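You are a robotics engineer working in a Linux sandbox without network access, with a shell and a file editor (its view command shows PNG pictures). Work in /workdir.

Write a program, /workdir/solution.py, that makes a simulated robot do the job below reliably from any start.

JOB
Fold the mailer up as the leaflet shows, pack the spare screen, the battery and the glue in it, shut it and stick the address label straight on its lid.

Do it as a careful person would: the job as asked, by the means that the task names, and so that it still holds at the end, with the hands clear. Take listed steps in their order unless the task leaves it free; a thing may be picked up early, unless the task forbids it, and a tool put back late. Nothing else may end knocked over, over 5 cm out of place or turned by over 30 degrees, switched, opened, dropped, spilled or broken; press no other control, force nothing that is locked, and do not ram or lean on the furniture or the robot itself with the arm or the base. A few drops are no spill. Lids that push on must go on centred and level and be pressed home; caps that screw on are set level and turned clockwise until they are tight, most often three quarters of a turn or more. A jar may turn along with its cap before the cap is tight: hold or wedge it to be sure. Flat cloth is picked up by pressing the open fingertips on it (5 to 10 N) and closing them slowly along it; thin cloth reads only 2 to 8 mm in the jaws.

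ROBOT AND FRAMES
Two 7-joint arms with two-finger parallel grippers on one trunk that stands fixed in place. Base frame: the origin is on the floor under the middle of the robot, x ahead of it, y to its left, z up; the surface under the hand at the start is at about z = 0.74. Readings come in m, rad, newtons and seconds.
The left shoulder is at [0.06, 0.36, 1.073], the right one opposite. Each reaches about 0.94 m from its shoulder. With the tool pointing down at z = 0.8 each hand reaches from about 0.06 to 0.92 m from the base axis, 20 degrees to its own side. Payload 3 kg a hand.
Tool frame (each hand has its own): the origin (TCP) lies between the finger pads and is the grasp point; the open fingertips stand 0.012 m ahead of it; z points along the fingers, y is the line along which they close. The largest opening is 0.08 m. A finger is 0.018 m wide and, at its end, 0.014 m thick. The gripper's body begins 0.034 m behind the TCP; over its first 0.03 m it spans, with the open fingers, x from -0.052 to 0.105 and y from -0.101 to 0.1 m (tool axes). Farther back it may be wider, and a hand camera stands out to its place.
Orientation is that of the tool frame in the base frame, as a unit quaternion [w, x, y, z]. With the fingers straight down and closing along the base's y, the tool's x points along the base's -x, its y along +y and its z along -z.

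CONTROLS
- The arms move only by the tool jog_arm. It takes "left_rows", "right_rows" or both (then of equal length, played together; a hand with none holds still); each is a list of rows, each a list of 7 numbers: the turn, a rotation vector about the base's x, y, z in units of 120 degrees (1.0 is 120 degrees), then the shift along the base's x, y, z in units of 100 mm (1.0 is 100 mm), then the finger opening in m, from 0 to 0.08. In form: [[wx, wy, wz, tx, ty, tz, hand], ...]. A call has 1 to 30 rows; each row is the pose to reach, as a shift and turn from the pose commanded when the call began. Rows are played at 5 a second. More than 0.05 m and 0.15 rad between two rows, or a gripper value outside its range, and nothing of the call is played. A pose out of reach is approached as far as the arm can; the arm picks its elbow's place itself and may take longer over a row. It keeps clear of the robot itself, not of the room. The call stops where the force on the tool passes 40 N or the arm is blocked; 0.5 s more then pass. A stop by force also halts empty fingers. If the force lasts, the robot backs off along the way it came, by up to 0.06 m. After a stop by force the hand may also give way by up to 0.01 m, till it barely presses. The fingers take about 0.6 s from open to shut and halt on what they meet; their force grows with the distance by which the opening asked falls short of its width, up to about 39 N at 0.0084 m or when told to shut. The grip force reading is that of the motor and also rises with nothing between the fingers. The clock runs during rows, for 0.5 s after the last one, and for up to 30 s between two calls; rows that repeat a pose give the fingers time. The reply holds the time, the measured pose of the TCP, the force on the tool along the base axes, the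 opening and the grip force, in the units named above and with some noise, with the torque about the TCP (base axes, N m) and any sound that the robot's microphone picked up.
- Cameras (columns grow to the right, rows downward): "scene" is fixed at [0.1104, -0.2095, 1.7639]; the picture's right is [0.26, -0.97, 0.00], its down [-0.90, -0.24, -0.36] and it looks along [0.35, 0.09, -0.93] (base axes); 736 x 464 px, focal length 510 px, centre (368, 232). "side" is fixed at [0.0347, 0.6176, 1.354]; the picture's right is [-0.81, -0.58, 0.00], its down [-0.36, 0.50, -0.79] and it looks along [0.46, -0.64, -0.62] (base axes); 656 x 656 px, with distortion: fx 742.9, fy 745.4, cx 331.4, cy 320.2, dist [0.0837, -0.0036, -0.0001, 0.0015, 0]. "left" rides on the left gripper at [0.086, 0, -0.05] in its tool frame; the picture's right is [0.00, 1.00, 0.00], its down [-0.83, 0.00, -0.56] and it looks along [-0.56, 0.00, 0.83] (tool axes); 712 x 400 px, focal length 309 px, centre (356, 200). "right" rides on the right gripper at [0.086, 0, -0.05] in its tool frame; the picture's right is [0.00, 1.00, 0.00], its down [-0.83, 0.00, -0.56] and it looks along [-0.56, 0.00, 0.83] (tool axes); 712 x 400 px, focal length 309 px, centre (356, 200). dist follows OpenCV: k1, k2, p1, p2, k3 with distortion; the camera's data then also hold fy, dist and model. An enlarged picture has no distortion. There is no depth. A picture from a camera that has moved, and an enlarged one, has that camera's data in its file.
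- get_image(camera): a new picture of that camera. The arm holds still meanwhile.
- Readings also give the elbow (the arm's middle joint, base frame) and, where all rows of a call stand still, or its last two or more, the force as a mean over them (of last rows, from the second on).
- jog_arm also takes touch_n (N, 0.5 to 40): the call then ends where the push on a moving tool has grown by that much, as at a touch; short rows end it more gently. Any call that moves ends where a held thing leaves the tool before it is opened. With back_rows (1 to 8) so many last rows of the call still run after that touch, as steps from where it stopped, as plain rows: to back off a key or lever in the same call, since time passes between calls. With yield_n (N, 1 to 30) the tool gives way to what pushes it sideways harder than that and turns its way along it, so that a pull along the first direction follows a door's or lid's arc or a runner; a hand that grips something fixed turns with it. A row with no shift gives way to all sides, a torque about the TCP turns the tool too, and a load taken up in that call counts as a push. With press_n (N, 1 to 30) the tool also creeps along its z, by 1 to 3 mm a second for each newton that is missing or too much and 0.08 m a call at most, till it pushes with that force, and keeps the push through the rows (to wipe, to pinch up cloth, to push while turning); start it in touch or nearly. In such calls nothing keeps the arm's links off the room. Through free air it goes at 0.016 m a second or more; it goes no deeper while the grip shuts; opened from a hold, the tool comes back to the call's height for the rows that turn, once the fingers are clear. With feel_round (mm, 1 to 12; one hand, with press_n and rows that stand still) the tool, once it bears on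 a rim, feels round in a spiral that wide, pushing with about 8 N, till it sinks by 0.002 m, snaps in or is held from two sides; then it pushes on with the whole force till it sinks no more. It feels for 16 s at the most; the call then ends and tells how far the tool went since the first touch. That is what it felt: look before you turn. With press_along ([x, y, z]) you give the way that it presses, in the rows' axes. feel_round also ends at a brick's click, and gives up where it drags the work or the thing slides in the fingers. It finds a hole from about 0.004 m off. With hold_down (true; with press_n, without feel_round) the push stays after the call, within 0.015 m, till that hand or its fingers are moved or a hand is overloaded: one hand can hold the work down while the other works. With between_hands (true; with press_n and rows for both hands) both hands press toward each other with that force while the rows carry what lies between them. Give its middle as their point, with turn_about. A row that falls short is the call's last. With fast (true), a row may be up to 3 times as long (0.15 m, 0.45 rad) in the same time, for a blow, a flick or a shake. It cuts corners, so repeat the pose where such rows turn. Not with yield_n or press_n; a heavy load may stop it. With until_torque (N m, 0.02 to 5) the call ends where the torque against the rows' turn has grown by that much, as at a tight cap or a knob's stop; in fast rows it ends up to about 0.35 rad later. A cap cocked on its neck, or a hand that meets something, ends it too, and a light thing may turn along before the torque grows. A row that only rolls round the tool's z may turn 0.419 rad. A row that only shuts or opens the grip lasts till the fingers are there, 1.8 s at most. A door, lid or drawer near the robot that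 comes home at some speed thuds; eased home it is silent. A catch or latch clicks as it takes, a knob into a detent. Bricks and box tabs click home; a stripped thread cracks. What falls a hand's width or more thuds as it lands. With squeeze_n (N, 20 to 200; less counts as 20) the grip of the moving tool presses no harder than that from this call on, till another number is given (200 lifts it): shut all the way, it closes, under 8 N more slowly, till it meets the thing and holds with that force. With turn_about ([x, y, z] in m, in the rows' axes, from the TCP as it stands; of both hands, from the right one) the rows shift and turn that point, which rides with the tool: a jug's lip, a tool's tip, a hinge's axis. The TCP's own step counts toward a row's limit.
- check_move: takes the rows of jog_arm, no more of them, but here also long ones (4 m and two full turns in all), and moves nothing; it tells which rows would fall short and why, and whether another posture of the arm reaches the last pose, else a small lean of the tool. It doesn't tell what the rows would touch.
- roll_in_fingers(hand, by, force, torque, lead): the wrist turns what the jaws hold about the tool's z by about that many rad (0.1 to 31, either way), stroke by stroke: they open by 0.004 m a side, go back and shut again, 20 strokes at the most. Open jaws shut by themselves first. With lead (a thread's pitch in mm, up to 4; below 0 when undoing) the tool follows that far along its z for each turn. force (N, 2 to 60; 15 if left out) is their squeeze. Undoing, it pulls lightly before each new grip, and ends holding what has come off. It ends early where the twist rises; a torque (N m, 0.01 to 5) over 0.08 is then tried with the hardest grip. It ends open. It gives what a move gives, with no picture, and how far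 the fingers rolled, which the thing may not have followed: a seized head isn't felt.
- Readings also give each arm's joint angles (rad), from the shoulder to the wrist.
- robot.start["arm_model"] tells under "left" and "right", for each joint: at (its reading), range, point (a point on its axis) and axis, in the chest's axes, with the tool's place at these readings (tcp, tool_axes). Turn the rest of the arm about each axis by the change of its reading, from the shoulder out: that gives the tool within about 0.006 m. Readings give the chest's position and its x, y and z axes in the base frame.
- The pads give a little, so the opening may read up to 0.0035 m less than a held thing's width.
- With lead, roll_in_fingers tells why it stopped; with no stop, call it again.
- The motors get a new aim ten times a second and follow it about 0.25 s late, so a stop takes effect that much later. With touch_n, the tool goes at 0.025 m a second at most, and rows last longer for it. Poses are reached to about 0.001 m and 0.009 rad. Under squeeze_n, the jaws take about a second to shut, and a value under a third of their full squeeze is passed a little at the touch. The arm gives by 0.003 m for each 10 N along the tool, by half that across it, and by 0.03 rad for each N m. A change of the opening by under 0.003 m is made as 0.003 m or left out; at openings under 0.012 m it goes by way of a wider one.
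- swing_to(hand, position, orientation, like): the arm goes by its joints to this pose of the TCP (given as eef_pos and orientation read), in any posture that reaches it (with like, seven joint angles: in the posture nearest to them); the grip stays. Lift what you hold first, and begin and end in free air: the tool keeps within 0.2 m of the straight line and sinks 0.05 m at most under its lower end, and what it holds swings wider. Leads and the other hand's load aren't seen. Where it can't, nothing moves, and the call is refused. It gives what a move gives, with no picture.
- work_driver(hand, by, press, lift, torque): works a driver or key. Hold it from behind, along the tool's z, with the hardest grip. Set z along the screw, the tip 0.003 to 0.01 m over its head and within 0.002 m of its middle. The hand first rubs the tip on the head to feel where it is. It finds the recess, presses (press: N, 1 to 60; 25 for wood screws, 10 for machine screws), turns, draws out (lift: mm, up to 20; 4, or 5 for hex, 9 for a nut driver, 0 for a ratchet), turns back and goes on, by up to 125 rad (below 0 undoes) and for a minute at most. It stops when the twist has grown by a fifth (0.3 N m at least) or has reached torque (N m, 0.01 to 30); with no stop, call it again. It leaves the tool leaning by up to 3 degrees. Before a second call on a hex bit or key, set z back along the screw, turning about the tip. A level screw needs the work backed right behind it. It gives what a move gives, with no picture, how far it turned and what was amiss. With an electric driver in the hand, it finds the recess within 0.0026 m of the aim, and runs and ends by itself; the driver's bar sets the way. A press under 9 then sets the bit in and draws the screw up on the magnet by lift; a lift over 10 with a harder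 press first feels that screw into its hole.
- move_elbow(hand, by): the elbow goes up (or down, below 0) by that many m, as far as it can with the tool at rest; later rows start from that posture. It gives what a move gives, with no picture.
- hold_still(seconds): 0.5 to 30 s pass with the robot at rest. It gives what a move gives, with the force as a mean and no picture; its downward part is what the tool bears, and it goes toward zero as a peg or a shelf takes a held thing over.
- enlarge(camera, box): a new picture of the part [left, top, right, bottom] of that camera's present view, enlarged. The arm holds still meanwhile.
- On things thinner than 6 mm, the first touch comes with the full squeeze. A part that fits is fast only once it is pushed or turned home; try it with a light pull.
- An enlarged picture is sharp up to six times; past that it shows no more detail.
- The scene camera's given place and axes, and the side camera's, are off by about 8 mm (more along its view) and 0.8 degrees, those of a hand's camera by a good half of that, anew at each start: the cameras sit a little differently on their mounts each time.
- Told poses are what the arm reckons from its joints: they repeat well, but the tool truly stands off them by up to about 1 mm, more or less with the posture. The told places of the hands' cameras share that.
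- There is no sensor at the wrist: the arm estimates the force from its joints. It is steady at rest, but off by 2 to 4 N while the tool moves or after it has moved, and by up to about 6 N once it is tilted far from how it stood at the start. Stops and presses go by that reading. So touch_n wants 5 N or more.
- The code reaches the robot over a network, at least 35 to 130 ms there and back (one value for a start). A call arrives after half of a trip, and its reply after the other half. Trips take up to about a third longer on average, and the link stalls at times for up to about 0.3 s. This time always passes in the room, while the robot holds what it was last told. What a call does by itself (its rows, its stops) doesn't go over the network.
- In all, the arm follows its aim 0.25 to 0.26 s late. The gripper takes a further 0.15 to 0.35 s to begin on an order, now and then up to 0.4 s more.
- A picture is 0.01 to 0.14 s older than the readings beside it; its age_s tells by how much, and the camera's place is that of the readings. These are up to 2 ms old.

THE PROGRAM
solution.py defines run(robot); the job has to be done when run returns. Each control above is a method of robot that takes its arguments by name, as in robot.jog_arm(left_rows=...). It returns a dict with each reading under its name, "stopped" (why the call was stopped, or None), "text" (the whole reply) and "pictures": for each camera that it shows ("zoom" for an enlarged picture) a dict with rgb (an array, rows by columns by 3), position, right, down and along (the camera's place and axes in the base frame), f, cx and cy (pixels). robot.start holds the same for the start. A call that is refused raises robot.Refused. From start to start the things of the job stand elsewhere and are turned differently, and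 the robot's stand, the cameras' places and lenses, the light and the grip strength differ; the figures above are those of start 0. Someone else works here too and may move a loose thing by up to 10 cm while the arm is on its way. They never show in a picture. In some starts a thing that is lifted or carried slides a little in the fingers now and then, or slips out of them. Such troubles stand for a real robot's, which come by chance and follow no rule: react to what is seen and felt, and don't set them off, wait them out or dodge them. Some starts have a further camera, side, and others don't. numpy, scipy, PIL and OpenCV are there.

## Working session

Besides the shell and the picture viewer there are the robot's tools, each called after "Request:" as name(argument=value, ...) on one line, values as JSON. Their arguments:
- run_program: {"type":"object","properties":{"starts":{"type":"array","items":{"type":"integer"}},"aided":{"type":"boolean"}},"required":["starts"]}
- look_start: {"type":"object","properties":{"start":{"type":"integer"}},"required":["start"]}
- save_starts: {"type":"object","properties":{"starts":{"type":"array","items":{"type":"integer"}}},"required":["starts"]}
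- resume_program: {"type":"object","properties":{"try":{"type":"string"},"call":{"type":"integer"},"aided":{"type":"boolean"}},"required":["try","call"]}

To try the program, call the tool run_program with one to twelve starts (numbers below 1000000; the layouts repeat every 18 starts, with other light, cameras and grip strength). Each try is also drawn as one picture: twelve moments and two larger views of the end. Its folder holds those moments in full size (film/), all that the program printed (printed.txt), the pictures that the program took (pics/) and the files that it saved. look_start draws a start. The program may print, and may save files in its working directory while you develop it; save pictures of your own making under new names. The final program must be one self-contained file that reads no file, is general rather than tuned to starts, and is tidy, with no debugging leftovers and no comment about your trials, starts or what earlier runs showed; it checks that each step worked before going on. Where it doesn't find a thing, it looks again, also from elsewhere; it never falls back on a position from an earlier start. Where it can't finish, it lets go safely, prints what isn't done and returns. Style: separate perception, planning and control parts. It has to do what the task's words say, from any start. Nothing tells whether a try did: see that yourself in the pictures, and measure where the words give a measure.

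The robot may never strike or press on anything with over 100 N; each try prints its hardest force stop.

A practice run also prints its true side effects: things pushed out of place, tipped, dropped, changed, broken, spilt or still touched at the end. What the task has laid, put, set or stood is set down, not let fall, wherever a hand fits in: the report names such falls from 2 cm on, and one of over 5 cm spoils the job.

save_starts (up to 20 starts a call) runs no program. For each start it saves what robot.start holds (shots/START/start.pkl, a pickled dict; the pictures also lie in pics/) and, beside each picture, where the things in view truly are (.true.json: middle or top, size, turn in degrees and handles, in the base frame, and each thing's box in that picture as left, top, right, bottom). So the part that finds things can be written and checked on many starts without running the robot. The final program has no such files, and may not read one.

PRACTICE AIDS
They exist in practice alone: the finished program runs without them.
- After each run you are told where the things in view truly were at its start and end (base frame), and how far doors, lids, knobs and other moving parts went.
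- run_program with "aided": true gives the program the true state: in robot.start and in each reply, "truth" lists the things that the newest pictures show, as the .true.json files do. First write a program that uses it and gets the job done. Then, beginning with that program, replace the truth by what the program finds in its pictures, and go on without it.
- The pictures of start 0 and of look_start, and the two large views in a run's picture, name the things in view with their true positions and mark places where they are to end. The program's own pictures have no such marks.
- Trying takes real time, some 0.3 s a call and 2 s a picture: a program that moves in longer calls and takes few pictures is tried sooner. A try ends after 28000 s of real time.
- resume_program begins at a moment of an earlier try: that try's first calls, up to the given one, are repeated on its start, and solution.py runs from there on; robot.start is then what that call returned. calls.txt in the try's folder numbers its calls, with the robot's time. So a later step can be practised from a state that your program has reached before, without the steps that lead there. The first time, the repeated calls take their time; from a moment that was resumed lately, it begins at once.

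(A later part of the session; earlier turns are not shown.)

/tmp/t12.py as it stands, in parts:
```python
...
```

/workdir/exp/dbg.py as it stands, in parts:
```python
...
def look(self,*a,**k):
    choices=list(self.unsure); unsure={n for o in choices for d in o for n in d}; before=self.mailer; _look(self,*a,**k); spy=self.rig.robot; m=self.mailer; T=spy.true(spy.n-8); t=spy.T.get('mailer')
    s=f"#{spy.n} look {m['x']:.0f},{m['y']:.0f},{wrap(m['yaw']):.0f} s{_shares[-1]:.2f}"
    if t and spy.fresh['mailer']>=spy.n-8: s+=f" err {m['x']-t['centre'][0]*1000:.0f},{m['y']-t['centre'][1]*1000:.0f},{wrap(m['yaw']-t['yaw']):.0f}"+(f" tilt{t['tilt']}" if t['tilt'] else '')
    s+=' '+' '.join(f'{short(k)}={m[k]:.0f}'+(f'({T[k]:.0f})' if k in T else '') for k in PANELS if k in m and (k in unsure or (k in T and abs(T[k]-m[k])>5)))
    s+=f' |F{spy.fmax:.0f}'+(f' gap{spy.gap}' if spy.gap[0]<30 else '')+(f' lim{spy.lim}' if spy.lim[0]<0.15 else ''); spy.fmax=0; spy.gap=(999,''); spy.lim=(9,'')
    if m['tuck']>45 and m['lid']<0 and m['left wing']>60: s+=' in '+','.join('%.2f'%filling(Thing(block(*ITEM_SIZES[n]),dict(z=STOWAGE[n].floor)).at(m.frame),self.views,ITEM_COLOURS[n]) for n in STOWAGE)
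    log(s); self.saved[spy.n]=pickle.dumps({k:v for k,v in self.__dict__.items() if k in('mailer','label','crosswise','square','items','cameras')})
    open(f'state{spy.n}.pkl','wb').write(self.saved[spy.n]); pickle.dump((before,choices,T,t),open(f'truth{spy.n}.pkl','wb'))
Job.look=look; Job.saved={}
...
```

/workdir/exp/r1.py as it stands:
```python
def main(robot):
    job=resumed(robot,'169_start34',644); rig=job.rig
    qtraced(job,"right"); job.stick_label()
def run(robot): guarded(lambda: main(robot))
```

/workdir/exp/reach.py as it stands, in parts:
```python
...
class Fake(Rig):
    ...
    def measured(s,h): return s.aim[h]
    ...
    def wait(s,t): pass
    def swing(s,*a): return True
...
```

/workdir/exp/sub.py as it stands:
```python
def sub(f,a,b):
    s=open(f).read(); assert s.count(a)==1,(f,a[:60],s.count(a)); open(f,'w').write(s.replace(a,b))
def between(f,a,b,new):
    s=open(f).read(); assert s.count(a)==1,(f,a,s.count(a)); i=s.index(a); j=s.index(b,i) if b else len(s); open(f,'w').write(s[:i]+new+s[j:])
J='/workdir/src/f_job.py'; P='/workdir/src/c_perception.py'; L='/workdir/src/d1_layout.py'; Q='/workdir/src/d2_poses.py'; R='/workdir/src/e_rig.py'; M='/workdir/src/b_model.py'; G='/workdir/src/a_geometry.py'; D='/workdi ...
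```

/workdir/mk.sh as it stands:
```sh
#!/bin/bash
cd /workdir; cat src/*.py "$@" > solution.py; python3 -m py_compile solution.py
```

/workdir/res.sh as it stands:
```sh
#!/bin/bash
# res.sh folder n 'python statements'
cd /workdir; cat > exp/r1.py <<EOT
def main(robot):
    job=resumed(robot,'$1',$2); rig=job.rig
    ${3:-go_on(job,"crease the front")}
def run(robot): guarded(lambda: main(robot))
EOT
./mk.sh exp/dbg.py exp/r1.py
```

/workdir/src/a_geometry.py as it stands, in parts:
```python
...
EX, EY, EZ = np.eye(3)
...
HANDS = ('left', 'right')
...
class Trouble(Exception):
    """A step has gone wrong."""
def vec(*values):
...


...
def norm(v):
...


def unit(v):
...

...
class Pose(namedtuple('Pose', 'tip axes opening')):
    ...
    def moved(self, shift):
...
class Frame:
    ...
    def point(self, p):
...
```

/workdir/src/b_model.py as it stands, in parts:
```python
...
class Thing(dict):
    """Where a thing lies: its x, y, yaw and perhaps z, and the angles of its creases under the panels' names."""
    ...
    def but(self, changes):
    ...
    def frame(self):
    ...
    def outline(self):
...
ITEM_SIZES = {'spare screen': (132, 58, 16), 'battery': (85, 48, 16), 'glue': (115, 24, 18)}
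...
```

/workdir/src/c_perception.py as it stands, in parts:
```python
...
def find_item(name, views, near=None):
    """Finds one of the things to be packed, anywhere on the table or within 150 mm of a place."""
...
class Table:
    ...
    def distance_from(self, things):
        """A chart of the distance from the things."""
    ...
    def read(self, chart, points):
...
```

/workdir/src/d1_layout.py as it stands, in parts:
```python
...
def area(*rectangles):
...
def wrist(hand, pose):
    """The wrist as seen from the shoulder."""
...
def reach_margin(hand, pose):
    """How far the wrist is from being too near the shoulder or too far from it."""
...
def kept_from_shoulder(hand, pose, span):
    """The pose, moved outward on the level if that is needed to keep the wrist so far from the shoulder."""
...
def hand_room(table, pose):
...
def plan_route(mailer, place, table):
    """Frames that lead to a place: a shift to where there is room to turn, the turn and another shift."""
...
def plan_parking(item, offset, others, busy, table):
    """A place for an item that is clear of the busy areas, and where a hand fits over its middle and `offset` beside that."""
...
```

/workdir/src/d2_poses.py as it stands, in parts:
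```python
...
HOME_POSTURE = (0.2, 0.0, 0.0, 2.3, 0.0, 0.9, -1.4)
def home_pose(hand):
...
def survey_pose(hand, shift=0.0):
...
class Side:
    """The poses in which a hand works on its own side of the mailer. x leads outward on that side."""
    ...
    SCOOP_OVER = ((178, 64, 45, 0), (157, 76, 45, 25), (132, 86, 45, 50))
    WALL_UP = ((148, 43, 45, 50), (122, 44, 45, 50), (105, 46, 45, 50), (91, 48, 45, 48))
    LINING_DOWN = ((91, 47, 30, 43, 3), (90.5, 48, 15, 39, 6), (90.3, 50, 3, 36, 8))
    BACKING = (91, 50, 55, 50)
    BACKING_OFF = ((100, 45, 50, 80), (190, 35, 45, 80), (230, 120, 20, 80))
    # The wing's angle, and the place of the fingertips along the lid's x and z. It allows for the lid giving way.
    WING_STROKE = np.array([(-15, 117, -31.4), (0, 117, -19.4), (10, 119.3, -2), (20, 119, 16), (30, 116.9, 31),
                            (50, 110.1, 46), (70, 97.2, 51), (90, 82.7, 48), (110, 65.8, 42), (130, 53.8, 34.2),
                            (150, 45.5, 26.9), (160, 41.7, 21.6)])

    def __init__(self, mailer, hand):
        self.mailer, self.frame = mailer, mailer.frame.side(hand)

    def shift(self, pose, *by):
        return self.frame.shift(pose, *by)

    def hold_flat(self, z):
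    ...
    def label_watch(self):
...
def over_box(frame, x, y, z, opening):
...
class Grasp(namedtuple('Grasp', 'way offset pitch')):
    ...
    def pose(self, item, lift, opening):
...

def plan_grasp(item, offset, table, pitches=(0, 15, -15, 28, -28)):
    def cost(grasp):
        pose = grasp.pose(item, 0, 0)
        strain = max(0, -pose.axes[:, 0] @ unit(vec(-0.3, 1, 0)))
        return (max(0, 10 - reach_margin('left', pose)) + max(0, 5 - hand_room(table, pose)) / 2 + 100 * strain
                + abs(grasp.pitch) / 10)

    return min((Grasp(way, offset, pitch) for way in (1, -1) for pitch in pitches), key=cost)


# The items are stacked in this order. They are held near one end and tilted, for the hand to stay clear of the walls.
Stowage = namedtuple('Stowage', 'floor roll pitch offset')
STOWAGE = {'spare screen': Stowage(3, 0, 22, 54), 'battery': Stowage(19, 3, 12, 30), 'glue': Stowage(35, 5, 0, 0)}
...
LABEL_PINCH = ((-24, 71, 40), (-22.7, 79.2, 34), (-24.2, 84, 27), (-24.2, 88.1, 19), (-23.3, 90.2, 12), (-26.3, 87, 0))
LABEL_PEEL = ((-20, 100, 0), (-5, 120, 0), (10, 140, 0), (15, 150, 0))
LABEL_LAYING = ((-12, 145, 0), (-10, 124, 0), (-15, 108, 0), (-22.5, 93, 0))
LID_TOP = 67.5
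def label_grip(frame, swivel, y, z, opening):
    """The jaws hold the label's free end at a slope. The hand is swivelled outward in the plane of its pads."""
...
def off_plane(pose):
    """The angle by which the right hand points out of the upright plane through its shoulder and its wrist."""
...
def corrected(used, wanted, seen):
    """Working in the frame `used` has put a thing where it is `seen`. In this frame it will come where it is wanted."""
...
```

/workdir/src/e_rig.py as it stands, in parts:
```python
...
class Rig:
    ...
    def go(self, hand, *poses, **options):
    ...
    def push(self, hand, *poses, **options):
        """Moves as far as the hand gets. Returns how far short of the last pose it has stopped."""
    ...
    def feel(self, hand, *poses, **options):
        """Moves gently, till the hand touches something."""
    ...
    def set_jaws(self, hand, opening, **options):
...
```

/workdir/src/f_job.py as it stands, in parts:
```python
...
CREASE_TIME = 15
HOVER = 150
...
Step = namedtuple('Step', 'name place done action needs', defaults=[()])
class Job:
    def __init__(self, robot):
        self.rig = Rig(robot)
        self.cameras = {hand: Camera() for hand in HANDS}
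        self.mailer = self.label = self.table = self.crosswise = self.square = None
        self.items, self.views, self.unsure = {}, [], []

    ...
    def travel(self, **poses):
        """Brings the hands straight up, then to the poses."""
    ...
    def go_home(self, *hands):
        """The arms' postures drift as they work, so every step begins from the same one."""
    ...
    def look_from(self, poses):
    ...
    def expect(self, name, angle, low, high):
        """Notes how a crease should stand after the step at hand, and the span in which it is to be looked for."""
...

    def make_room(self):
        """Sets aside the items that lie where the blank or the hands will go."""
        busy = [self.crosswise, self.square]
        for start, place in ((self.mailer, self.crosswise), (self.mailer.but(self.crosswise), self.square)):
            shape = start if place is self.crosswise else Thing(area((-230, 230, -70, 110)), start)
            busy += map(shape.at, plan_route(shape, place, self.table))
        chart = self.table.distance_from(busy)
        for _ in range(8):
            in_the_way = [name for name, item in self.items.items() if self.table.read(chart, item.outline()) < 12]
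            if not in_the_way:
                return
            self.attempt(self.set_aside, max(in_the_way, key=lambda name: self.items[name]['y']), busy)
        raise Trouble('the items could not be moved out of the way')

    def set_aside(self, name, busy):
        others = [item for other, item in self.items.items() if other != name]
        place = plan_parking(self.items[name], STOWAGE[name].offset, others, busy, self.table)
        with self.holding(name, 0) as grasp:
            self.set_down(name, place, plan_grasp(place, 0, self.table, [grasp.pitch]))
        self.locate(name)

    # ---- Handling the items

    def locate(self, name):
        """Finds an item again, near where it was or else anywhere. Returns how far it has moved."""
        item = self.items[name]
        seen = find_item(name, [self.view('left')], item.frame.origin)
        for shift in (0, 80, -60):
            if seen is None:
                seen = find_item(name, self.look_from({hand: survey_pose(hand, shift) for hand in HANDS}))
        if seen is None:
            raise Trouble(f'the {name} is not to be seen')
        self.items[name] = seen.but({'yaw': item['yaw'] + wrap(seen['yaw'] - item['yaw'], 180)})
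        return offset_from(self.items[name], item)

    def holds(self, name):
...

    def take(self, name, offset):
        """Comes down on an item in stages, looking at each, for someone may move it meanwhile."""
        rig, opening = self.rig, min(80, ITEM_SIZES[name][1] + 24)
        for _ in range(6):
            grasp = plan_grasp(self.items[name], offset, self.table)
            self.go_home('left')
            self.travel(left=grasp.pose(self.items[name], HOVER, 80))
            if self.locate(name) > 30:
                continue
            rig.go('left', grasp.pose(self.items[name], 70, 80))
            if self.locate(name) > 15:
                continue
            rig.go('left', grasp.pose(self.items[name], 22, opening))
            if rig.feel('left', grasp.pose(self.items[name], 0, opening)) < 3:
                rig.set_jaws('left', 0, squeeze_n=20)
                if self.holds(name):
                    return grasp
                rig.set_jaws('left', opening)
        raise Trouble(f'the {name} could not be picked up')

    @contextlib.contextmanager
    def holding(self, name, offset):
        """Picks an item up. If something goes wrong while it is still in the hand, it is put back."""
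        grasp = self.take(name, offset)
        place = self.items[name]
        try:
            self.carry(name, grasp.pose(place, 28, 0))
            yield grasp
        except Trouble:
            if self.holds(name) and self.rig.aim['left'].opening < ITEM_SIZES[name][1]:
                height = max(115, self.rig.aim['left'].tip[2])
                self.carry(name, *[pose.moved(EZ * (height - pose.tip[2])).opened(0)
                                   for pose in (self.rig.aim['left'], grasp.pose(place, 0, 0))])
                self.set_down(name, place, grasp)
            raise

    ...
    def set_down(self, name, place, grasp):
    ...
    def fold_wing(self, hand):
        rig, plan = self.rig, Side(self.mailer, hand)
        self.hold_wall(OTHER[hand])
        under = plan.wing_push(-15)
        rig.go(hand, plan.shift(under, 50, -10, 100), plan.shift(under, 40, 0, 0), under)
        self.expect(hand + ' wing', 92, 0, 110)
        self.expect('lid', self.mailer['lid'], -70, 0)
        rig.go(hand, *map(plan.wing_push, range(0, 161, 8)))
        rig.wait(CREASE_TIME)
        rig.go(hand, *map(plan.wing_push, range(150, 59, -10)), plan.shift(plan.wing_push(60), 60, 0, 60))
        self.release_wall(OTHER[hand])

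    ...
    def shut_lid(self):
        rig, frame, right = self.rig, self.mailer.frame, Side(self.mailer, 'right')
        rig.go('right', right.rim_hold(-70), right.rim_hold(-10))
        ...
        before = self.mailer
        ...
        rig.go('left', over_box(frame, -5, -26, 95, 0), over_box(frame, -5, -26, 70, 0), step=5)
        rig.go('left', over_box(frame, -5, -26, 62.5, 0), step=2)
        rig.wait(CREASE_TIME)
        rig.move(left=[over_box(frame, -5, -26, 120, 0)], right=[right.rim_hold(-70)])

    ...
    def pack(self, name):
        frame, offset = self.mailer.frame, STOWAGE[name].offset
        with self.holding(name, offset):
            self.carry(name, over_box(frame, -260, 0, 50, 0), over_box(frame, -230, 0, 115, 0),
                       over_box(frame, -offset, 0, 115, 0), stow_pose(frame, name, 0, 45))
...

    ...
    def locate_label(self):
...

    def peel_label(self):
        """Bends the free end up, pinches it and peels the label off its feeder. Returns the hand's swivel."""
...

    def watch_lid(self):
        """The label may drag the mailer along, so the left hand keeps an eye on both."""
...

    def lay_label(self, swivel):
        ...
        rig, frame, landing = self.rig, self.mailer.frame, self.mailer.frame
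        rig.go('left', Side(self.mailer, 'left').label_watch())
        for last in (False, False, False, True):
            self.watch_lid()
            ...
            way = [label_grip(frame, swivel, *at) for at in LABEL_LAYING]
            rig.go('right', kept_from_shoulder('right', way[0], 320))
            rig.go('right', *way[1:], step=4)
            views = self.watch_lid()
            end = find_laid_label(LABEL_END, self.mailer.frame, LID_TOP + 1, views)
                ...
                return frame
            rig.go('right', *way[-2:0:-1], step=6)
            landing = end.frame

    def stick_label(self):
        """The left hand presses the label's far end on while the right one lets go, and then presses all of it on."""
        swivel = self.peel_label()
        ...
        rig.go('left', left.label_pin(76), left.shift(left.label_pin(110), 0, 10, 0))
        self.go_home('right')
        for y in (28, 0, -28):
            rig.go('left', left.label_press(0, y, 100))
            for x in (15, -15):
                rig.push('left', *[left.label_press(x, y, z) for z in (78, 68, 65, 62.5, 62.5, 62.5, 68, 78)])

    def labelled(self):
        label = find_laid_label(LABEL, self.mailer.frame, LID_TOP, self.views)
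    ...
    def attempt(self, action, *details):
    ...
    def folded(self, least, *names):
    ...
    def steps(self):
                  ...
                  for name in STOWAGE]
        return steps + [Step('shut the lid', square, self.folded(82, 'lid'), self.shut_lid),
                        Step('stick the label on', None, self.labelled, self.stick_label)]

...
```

```bash
cd /workdir; python3 - <<'EOT'
exec(open('/workdir/exp/sub.py').read())
between(Q,"def off_plane(pose):","def corrected(",'''def off_plane(pose):
    """The angle by which the right hand points to the left of its arm's plane."""
    x, y, _ = wrist('right', pose)
    return np.degrees(np.arcsin(unit((-y, x, 0)) @ pose.axes[:, 2])) - 5


def leaning_posture(pose):
    """For the right hand to point away from the robot, its forearm has to be rolled one way or the other."""
    return (0.0, 0.2, -0.1, 2.4, 2.0, 0.7, -0.7) if off_plane(pose) > 0 else (0.0, 0.4, 0.7, 2.4, -2.0, 0.7, -2.2)


def plan_swivel(feeder, mailer):
    """A swivel that keeps the wrist away from the shoulder, and the forearm's roll away from its ends."""
    def strain(frame, swivel, way):
        poses = [label_grip(frame, swivel, *at) for at in way]
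        return max(max(0, 10 - reach_margin('right', pose)) + max(0, 22 - abs(off_plane(pose))) for pose in poses)

    return min(range(-15, 56, 5), key=lambda swivel: (
        strain(feeder, swivel, LABEL_PINCH) + strain(mailer, swivel, LABEL_LAYING) + abs(swivel - 10) / 6))


''')
EOT
python3 /tmp/t12.py
```

```text
0 10  [-0.1  0.2 -0.2  2.5  1.7  0.6 -0.6] min0.41@0 [ 0.1  0.4  0.7  2.4 -2.1  0.7 -2.1] min0.60@5
1 10  [-0.2  0.1 -0.3  2.6  1.6  0.7 -0.6] min0.32@0 [ 0.1  0.4  0.7  2.4 -2.1  0.7 -2.1] min0.60@5
2 10  [ 1.6 -0.5 -1.8  2.5  1.1  0.2 -0.4] min0.41@0 [ 0.1  0.5  0.8  2.3 -2.1  0.7 -2.2] min0.75@5
3 15  [-0.1  0.1 -0.2  2.5  2.1  0.4 -0.7] min0.35@0 [ 0.1  0.4  0.7  2.4 -2.3  0.6 -2. ] min0.58@4
4 10  [ 0.   0.  -0.3  2.6  1.5  0.7 -0.7] min0.30@0 [ 0.1  0.4  0.7  2.4 -2.1  0.7 -2.1] min0.60@5
5 0  [-0.4  0.2  0.3  2.4 -2.3  0.3 -2.3] min0.39@2 [ 0.2  0.4  0.7  2.4 -1.8  0.8 -2.3] min0.64@5
6 -5  [-0.5  0.3  0.3  2.2 -2.1  0.3 -2.6] min0.49@2 [ 0.2  0.4  0.8  2.4 -1.7  0.9 -2.3] min0.66@5
7 20  [ 0.   0.3 -0.1  2.3  1.9  0.5 -0.5] min0.51@0 [ 0.   0.4  0.8  2.4 -2.4  0.6 -1.9] min0.41@4
8 55  [-0.4  0.  -0.3  2.8  1.4  1.2 -0.5] min0.21@0 [ 0.5  0.3  0.3  2.6  2.7  0.9 -0.9] min0.13@5
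9 15  [ 0.   0.2 -0.1  2.3  2.   0.4 -0.5] min0.48@0 [ 0.1  0.4  0.7  2.4 -2.3  0.6 -2. ] min0.58@4
10 40  [-0.3 -0.1 -0.1  2.8  1.2  1.1 -0.5] min0.20@0 [-0.   0.8  0.9  2.2 -2.8  0.6 -1.9] min0.06@4
11 10  [ 0.2  0.3 -0.4  2.3  1.7  0.6 -0.5] min0.51@0 [ 0.1  0.4  0.7  2.4 -2.1  0.7 -2.1] min0.60@5
12 15  [ 0.   0.3 -0.1  2.3  2.   0.4 -0.5] min0.50@0 [ 0.1  0.4  0.7  2.5 -2.2  0.7 -2. ] min0.57@5
13 15  [-0.   0.  -0.   2.6  1.9  0.5 -0.6] min0.27@0 [ 0.2  0.6  0.8  2.3 -2.1  0.7 -2.2] min0.74@4
14 20  [ 0.2  0.2 -0.1  2.4  2.   0.5 -0.5] min0.41@0 [ 0.1  0.4  0.8  2.4 -2.4  0.6 -1.9] min0.47@4
15 5  [-0.3  0.2  0.4  2.4 -2.2  0.3 -2.2] min0.46@0 [ 0.2  0.5  0.8  2.3 -1.9  0.8 -2.3] min0.76@5
16 -5  [-0.3  0.   0.2  2.6 -1.9  0.5 -2.4] min0.29@0 [ 0.2  0.4  0.8  2.4 -1.7  0.9 -2.3] min0.65@0
17 10  [ 0.1  0.5 -0.2  2.   1.7  0.4 -0.3] min0.84@0 [ 0.1  0.4  0.7  2.4 -2.1  0.7 -2.1] min0.60@5
```

```bash
cd /workdir; grep -E "moved ([2-9][0-9]|[0-9]{3})" runs/*/log.txt | cut -c1-100 | head; python3 - <<'EOT'
exec(open('/workdir/exp/sub.py').read())
between(Q,"def plan_grasp(","# The items are stacked",'''ANY_OFFSET = (0, 15, -15, 28, -28)


def plan_grasp(item, offsets, others, table, pitches=(0, 15, -15, 28, -28)):
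    """The best of the grasps whose fingers come down clear of the other items, or None."""
    def clear(grasp):
        ground = [(grasp.way * grasp.offset + x, side * (width + y), 0) for x in (-12, 12) for y in (8, 18, 28) for side in (1, -1)]
        return table.read(neighbours, item.frame.point(ground)) > 2

    def cost(grasp):
        pose = grasp.pose(item, 0, 0)
        strain = max(0, -pose.axes[:, 0] @ unit(vec(-0.3, 1, 0)))
        return (max(0, 10 - reach_margin('left', pose)) + max(0, 5 - hand_room(table, pose)) / 2 + 100 * strain
                + abs(grasp.pitch) / 10 + abs(grasp.offset) / 4)

    width, neighbours = item.parts['body'].corners[:, 1].max(), table.distance_from(others)
    return min(filter(clear, itertools.starmap(Grasp, itertools.product((1, -1), offsets, pitches))), key=cost, default=None)


''')
between(J,"    def make_room(self):","    # ---- Handling the items",'''    def make_room(self):
        """Sets aside the items that lie where the blank or the hands will go."""
        self.busy = [self.crosswise, self.square]
        for start, place in ((self.mailer, self.crosswise), (self.mailer.but(self.crosswise), self.square)):
            shape = start if place is self.crosswise else Thing(area((-230, 230, -70, 110)), start)
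            self.busy += map(shape.at, plan_route(shape, place, self.table))
        chart = self.table.distance_from(self.busy)
        for _ in range(8):
            in_the_way = [name for name, item in self.items.items() if self.table.read(chart, item.outline()) < 12]
            if not in_the_way:
                return
            self.attempt(self.set_aside, max(in_the_way, key=lambda name: (bool(self.grasp(name, [0])), self.items[name]['y'])))
        raise Trouble('the items could not be moved out of the way')

    def set_aside(self, name):
        """Parks an item, or else the neighbour that leaves no room for the fingers beside it."""
        if not self.grasp(name, ANY_OFFSET):
            origin = self.items[name].frame.origin
            name = sorted(self.items, key=lambda other: norm(self.items[other].frame.origin - origin))[1]
        place = plan_parking(self.items[name], STOWAGE[name].offset, self.others(name), self.busy, self.table)
        with self.holding(name, ANY_OFFSET) as grasp:
            self.set_down(name, place, plan_grasp(place, [grasp.offset], self.others(name), self.table, [grasp.pitch]) or grasp)
        self.locate(name)

''')
between(J,"    def locate(self, name):","    def locate(self, name):\0"[:0] or '        """Finds an item again','''    def others(self, name):
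        return [item for other, item in self.items.items() if other != name]

    def grasp(self, name, offsets):
        return plan_grasp(self.items[name], offsets, self.others(name), self.table)

    def locate(self, name):
''')
between(J,"    def take(self, name, offset):","    @contextlib.contextmanager",'''    def take(self, name, offsets):
        """Comes down on an item in stages, looking at each, for someone may move it meanwhile."""
        rig, opening = self.rig, min(80, ITEM_SIZES[name][1] + 24)
        for _ in range(4):
            grasp = self.grasp(name, offsets)
            if grasp is None:
                break
            self.go_home('left')
            self.travel(left=grasp.pose(self.items[name], HOVER, 80))
            if self.locate(name) > 30:
                continue
            rig.go('left', grasp.pose(self.items[name], 70, 80))
            if self.locate(name) > 15:
                continue
            rig.go('left', grasp.pose(self.items[name], 22, opening))
            if rig.feel('left', grasp.pose(self.items[name], 0, opening)) < 3:
                rig.set_jaws('left', 0, squeeze_n=20)
                if self.holds(name):
                    return grasp
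                rig.set_jaws('left', opening)
            self.go_home(*HANDS)
            views = self.look_from({hand: survey_pose(hand) for hand in HANDS})
            self.items = {other: find_item(other, views) or item for other, item in self.items.items()}
        raise Trouble(f'the {name} could not be picked up')

''')
sub(J,"def holding(self, name, offset):","def holding(self, name, offsets):")
sub(J,"grasp = self.take(name, offset)","grasp = self.take(name, offsets)")
sub(J,"""        with self.holding(name, offset):
""","""        if not self.grasp(name, [offset]):
            self.set_aside(name)
        with self.holding(name, [offset]):
""")
sub(J,"self.items, self.views, self.unsure = {}, [], []","self.items, self.views, self.unsure, self.busy = {}, [], [], []\n        self.lid_home = self.label_pressed = False")
sub(J,"""        rig.go('left', over_box(frame, -5, -26, 62.5, 0), step=2)
""","""        rig.go('left', over_box(frame, -5, -26, 62.5, 0), step=2)
        self.lid_home = rig.measured('left').tip[2] < LID_TOP + 3
""")
sub(J,"Step('shut the lid', square, self.folded(82, 'lid'), self.shut_lid),\n                        Step('stick the label on', None, self.labelled, self.stick_label)]",
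"Step('shut the lid', square, lambda: self.lid_home and self.mailer['lid'] > 82, self.shut_lid),\n                        Step('put the label on the lid', None, self.labelled, self.stick_label),\n                        Step('press the label on', None, lambda: self.label_pressed, self.press_label)]")
sub(J,"""        rig.go(hand, *map(plan.wing_push, range(0, 161, 8)))
        rig.wait(CREASE_TIME)
        rig.go(hand, *map(plan.wing_push, range(150, 59, -10)),""","""        rig.go(hand, *map(plan.wing_push, np.linspace(0, 150, 20)))
        rig.wait(CREASE_TIME)
        rig.go(hand, *map(plan.wing_push, range(140, 59, -10)),""")
sub(Q,"(150, 45.5, 26.9), (160, 41.7, 21.6)])","(150, 45.5, 26.9)])")
sub(J,"self.expect(hand + ' wing', 92, 0, 110)","self.expect(hand + ' wing', 90, 0, 110)")
between(J,"    def peel_label(self):","    def watch_lid",'''    def lean_over(self, pose):
        """Swings the right hand by way of its home to high over a pose in which it points away from the robot."""
        above = kept_from_shoulder('right', pose.moved((240 - pose.tip[2]) * EZ), 335)
        self.rig.swing('right', home_pose('right'), HOME_POSTURE)
        self.rig.swing('right', above, leaning_posture(pose))
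        self.rig.go('right', above)

    def peel_label(self):
        """Bends the free end up, pinches it and peels the label off its feeder. Returns the hand's swivel."""
        self.locate_label()
        self.go_home(*HANDS)
        rig, feeder = self.rig, self.label.frame
        swivel = plan_swivel(feeder, self.mailer.frame)
        pinch, peel = ([label_grip(feeder, swivel, *at) for at in way] for way in (LABEL_PINCH, LABEL_PEEL))
        self.lean_over(pinch[0])
        rig.go('right', pinch[0].moved(-35 * pinch[0].axes[:, 2]), pinch[0])
        for pose in pinch[1:]:
            rig.go('right', pose, pose, squeeze_n=200)
        rig.go('right', *peel, step=5)
        rig.push('right', kept_from_shoulder('right', peel[-1].moved(90 * EZ), 335))
        return swivel

''')
sub(J,"""        rig.go('left', Side(self.mailer, 'left').label_watch())
        for last""","""        self.lean_over(label_grip(frame, swivel, *LABEL_LAYING[-1]))
        rig.go('left', Side(self.mailer, 'left').label_watch())
        for last""")
sub(J,"""            rig.go('right', kept_from_shoulder('right', way[0], 320))
            rig.go('right', *way[1:], step=4)
""","""            rig.push('right', kept_from_shoulder('right', way[0], 320))
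            rig.push('right', *way[1:], step=4)
""")
sub(J,"rig.go('right', *way[-2:0:-1], step=6)","rig.push('right', *way[-2:0:-1], step=6)")
sub(J,'''lets go, and then presses all of it on."""''','''lets go."""''')
sub(J,"""        self.go_home('right')
        for y in (28, 0, -28):""","""
    def press_label(self):
        rig, left = self.rig, Side(self.mailer, 'left')
        for y in (28, 0, -28):""")
sub(J,"""62.5, 62.5, 62.5, 68, 78)])
""","""62.5, 62.5, 62.5, 68, 78)])
        self.label_pressed = True
""")
sub(D,"'square','items','cameras')})\n    open","'square','items','cameras','busy','lid_home')})\n    open")
EOT
sed -n '/def others/,/def holds/p' src/f_job.py;  ./res.sh 169_start34 621 'go_on(job,"shut the lid")'; ./res.sh 169_start33 555 'job.lid_home=True; qtraced(job,"right"); go_on(job,"put the label")'
```

```text
runs/123_start12/log.txt:located #23 battery moved 146 err [ 1.  1. -0.]
runs/123_start12/log.txt:located #39 glue moved 69 err [-2.  1. -0.]
runs/123_start12/log.txt:located #51 spare screen moved 64 err [-2.  1.  0.]
runs/123_start12/log.txt:located #67 spare screen moved 105 err [-1.  1. -0.]
runs/123_start13/log.txt:located #23 spare screen moved 123 err [-1.  0. -0.]
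runs/123_start5/log.txt:located #23 battery moved 187 err [-4.  0.  1.]
runs/123_start5/log.txt:located #39 spare screen moved 258 err [1. 4. 1.]
runs/123_start9/log.txt:located #23 glue moved 265 err [ 0.  1. -0.]
runs/123_start9/log.txt:located #39 battery moved 126 err [-1.  1. -0.]
runs/123_start9/log.txt:located #55 spare screen moved 37 err [-1.  1.  0.]
    def others(self, name):
        return [item for other, item in self.items.items() if other != name]

    def grasp(self, name, offsets):
        return plan_grasp(self.items[name], offsets, self.others(name), self.table)

    def locate(self, name):
        """Finds an item again, near where it was or else anywhere. Returns how far it has moved."""
        item = self.items[name]
        seen = find_item(name, [self.view('left')], item.frame.origin)
        for shift in (0, 80, -60):
            if seen is None:
                seen = find_item(name, self.look_from({hand: survey_pose(hand, shift) for hand in HANDS}))
        if seen is None:
            raise Trouble(f'the {name} is not to be seen')
        self.items[name] = seen.but({'yaw': item['yaw'] + wrap(seen['yaw'] - item['yaw'], 180)})
        return offset_from(self.items[name], item)

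    def holds(self, name):
```

```bash
cd /workdir && ls && wc -l src/*.py && cat res.sh last.sh brief.sh mk.sh
```

```text
__pycache__
brief.sh
cls.py
col.py
dev
exp
geo.py
last.sh
lay
ld.py
lds.py
mk.sh
mont.py
off.py
pics
rect.py
res.sh
runs
shots
solution.py
src
start0
survey.py
t1.py
t2.py
tab.py
top.py
  115 src/a_geometry.py
  115 src/b_model.py
  357 src/c_perception.py
  163 src/d1_layout.py
  268 src/d2_poses.py
  125 src/e_rig.py
  693 src/f_job.py
 1836 total
#!/bin/bash
# res.sh folder n 'python statements'
cd /workdir; cat > exp/r1.py <<EOT
def main(robot):
    job=resumed(robot,'$1',$2); rig=job.rig
    ${3:-go_on(job,"crease the front")}
def run(robot): guarded(lambda: main(robot))
EOT
./mk.sh exp/dbg.py exp/r1.py
#!/bin/bash
N=$(ls -d /workdir/runs/* | tail -1 | sed 's/_start.*//')
for R in ${N}_start*; do echo $R; cat $R/log.txt 2>/dev/null | sed "s/\. / /g; s/\.\]/]/g; s/  */ /g"; tail -${1:-8} $R/printed.txt; tail -1 $R/calls.txt | cut -c1-80; done
#!/bin/bash
# compact logs of the newest batch
N=$(ls -d /workdir/runs/* | tail -1 | sed 's/_start.*//')
for R in /workdir/runs/${1:-$(basename $N)}_start*; do echo "== $(basename $R)"; python3 /workdir/exp/brief.py $R; done
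#!/bin/bash
cd /workdir; cat src/*.py "$@" > solution.py; python3 -m py_compile solution.py
```

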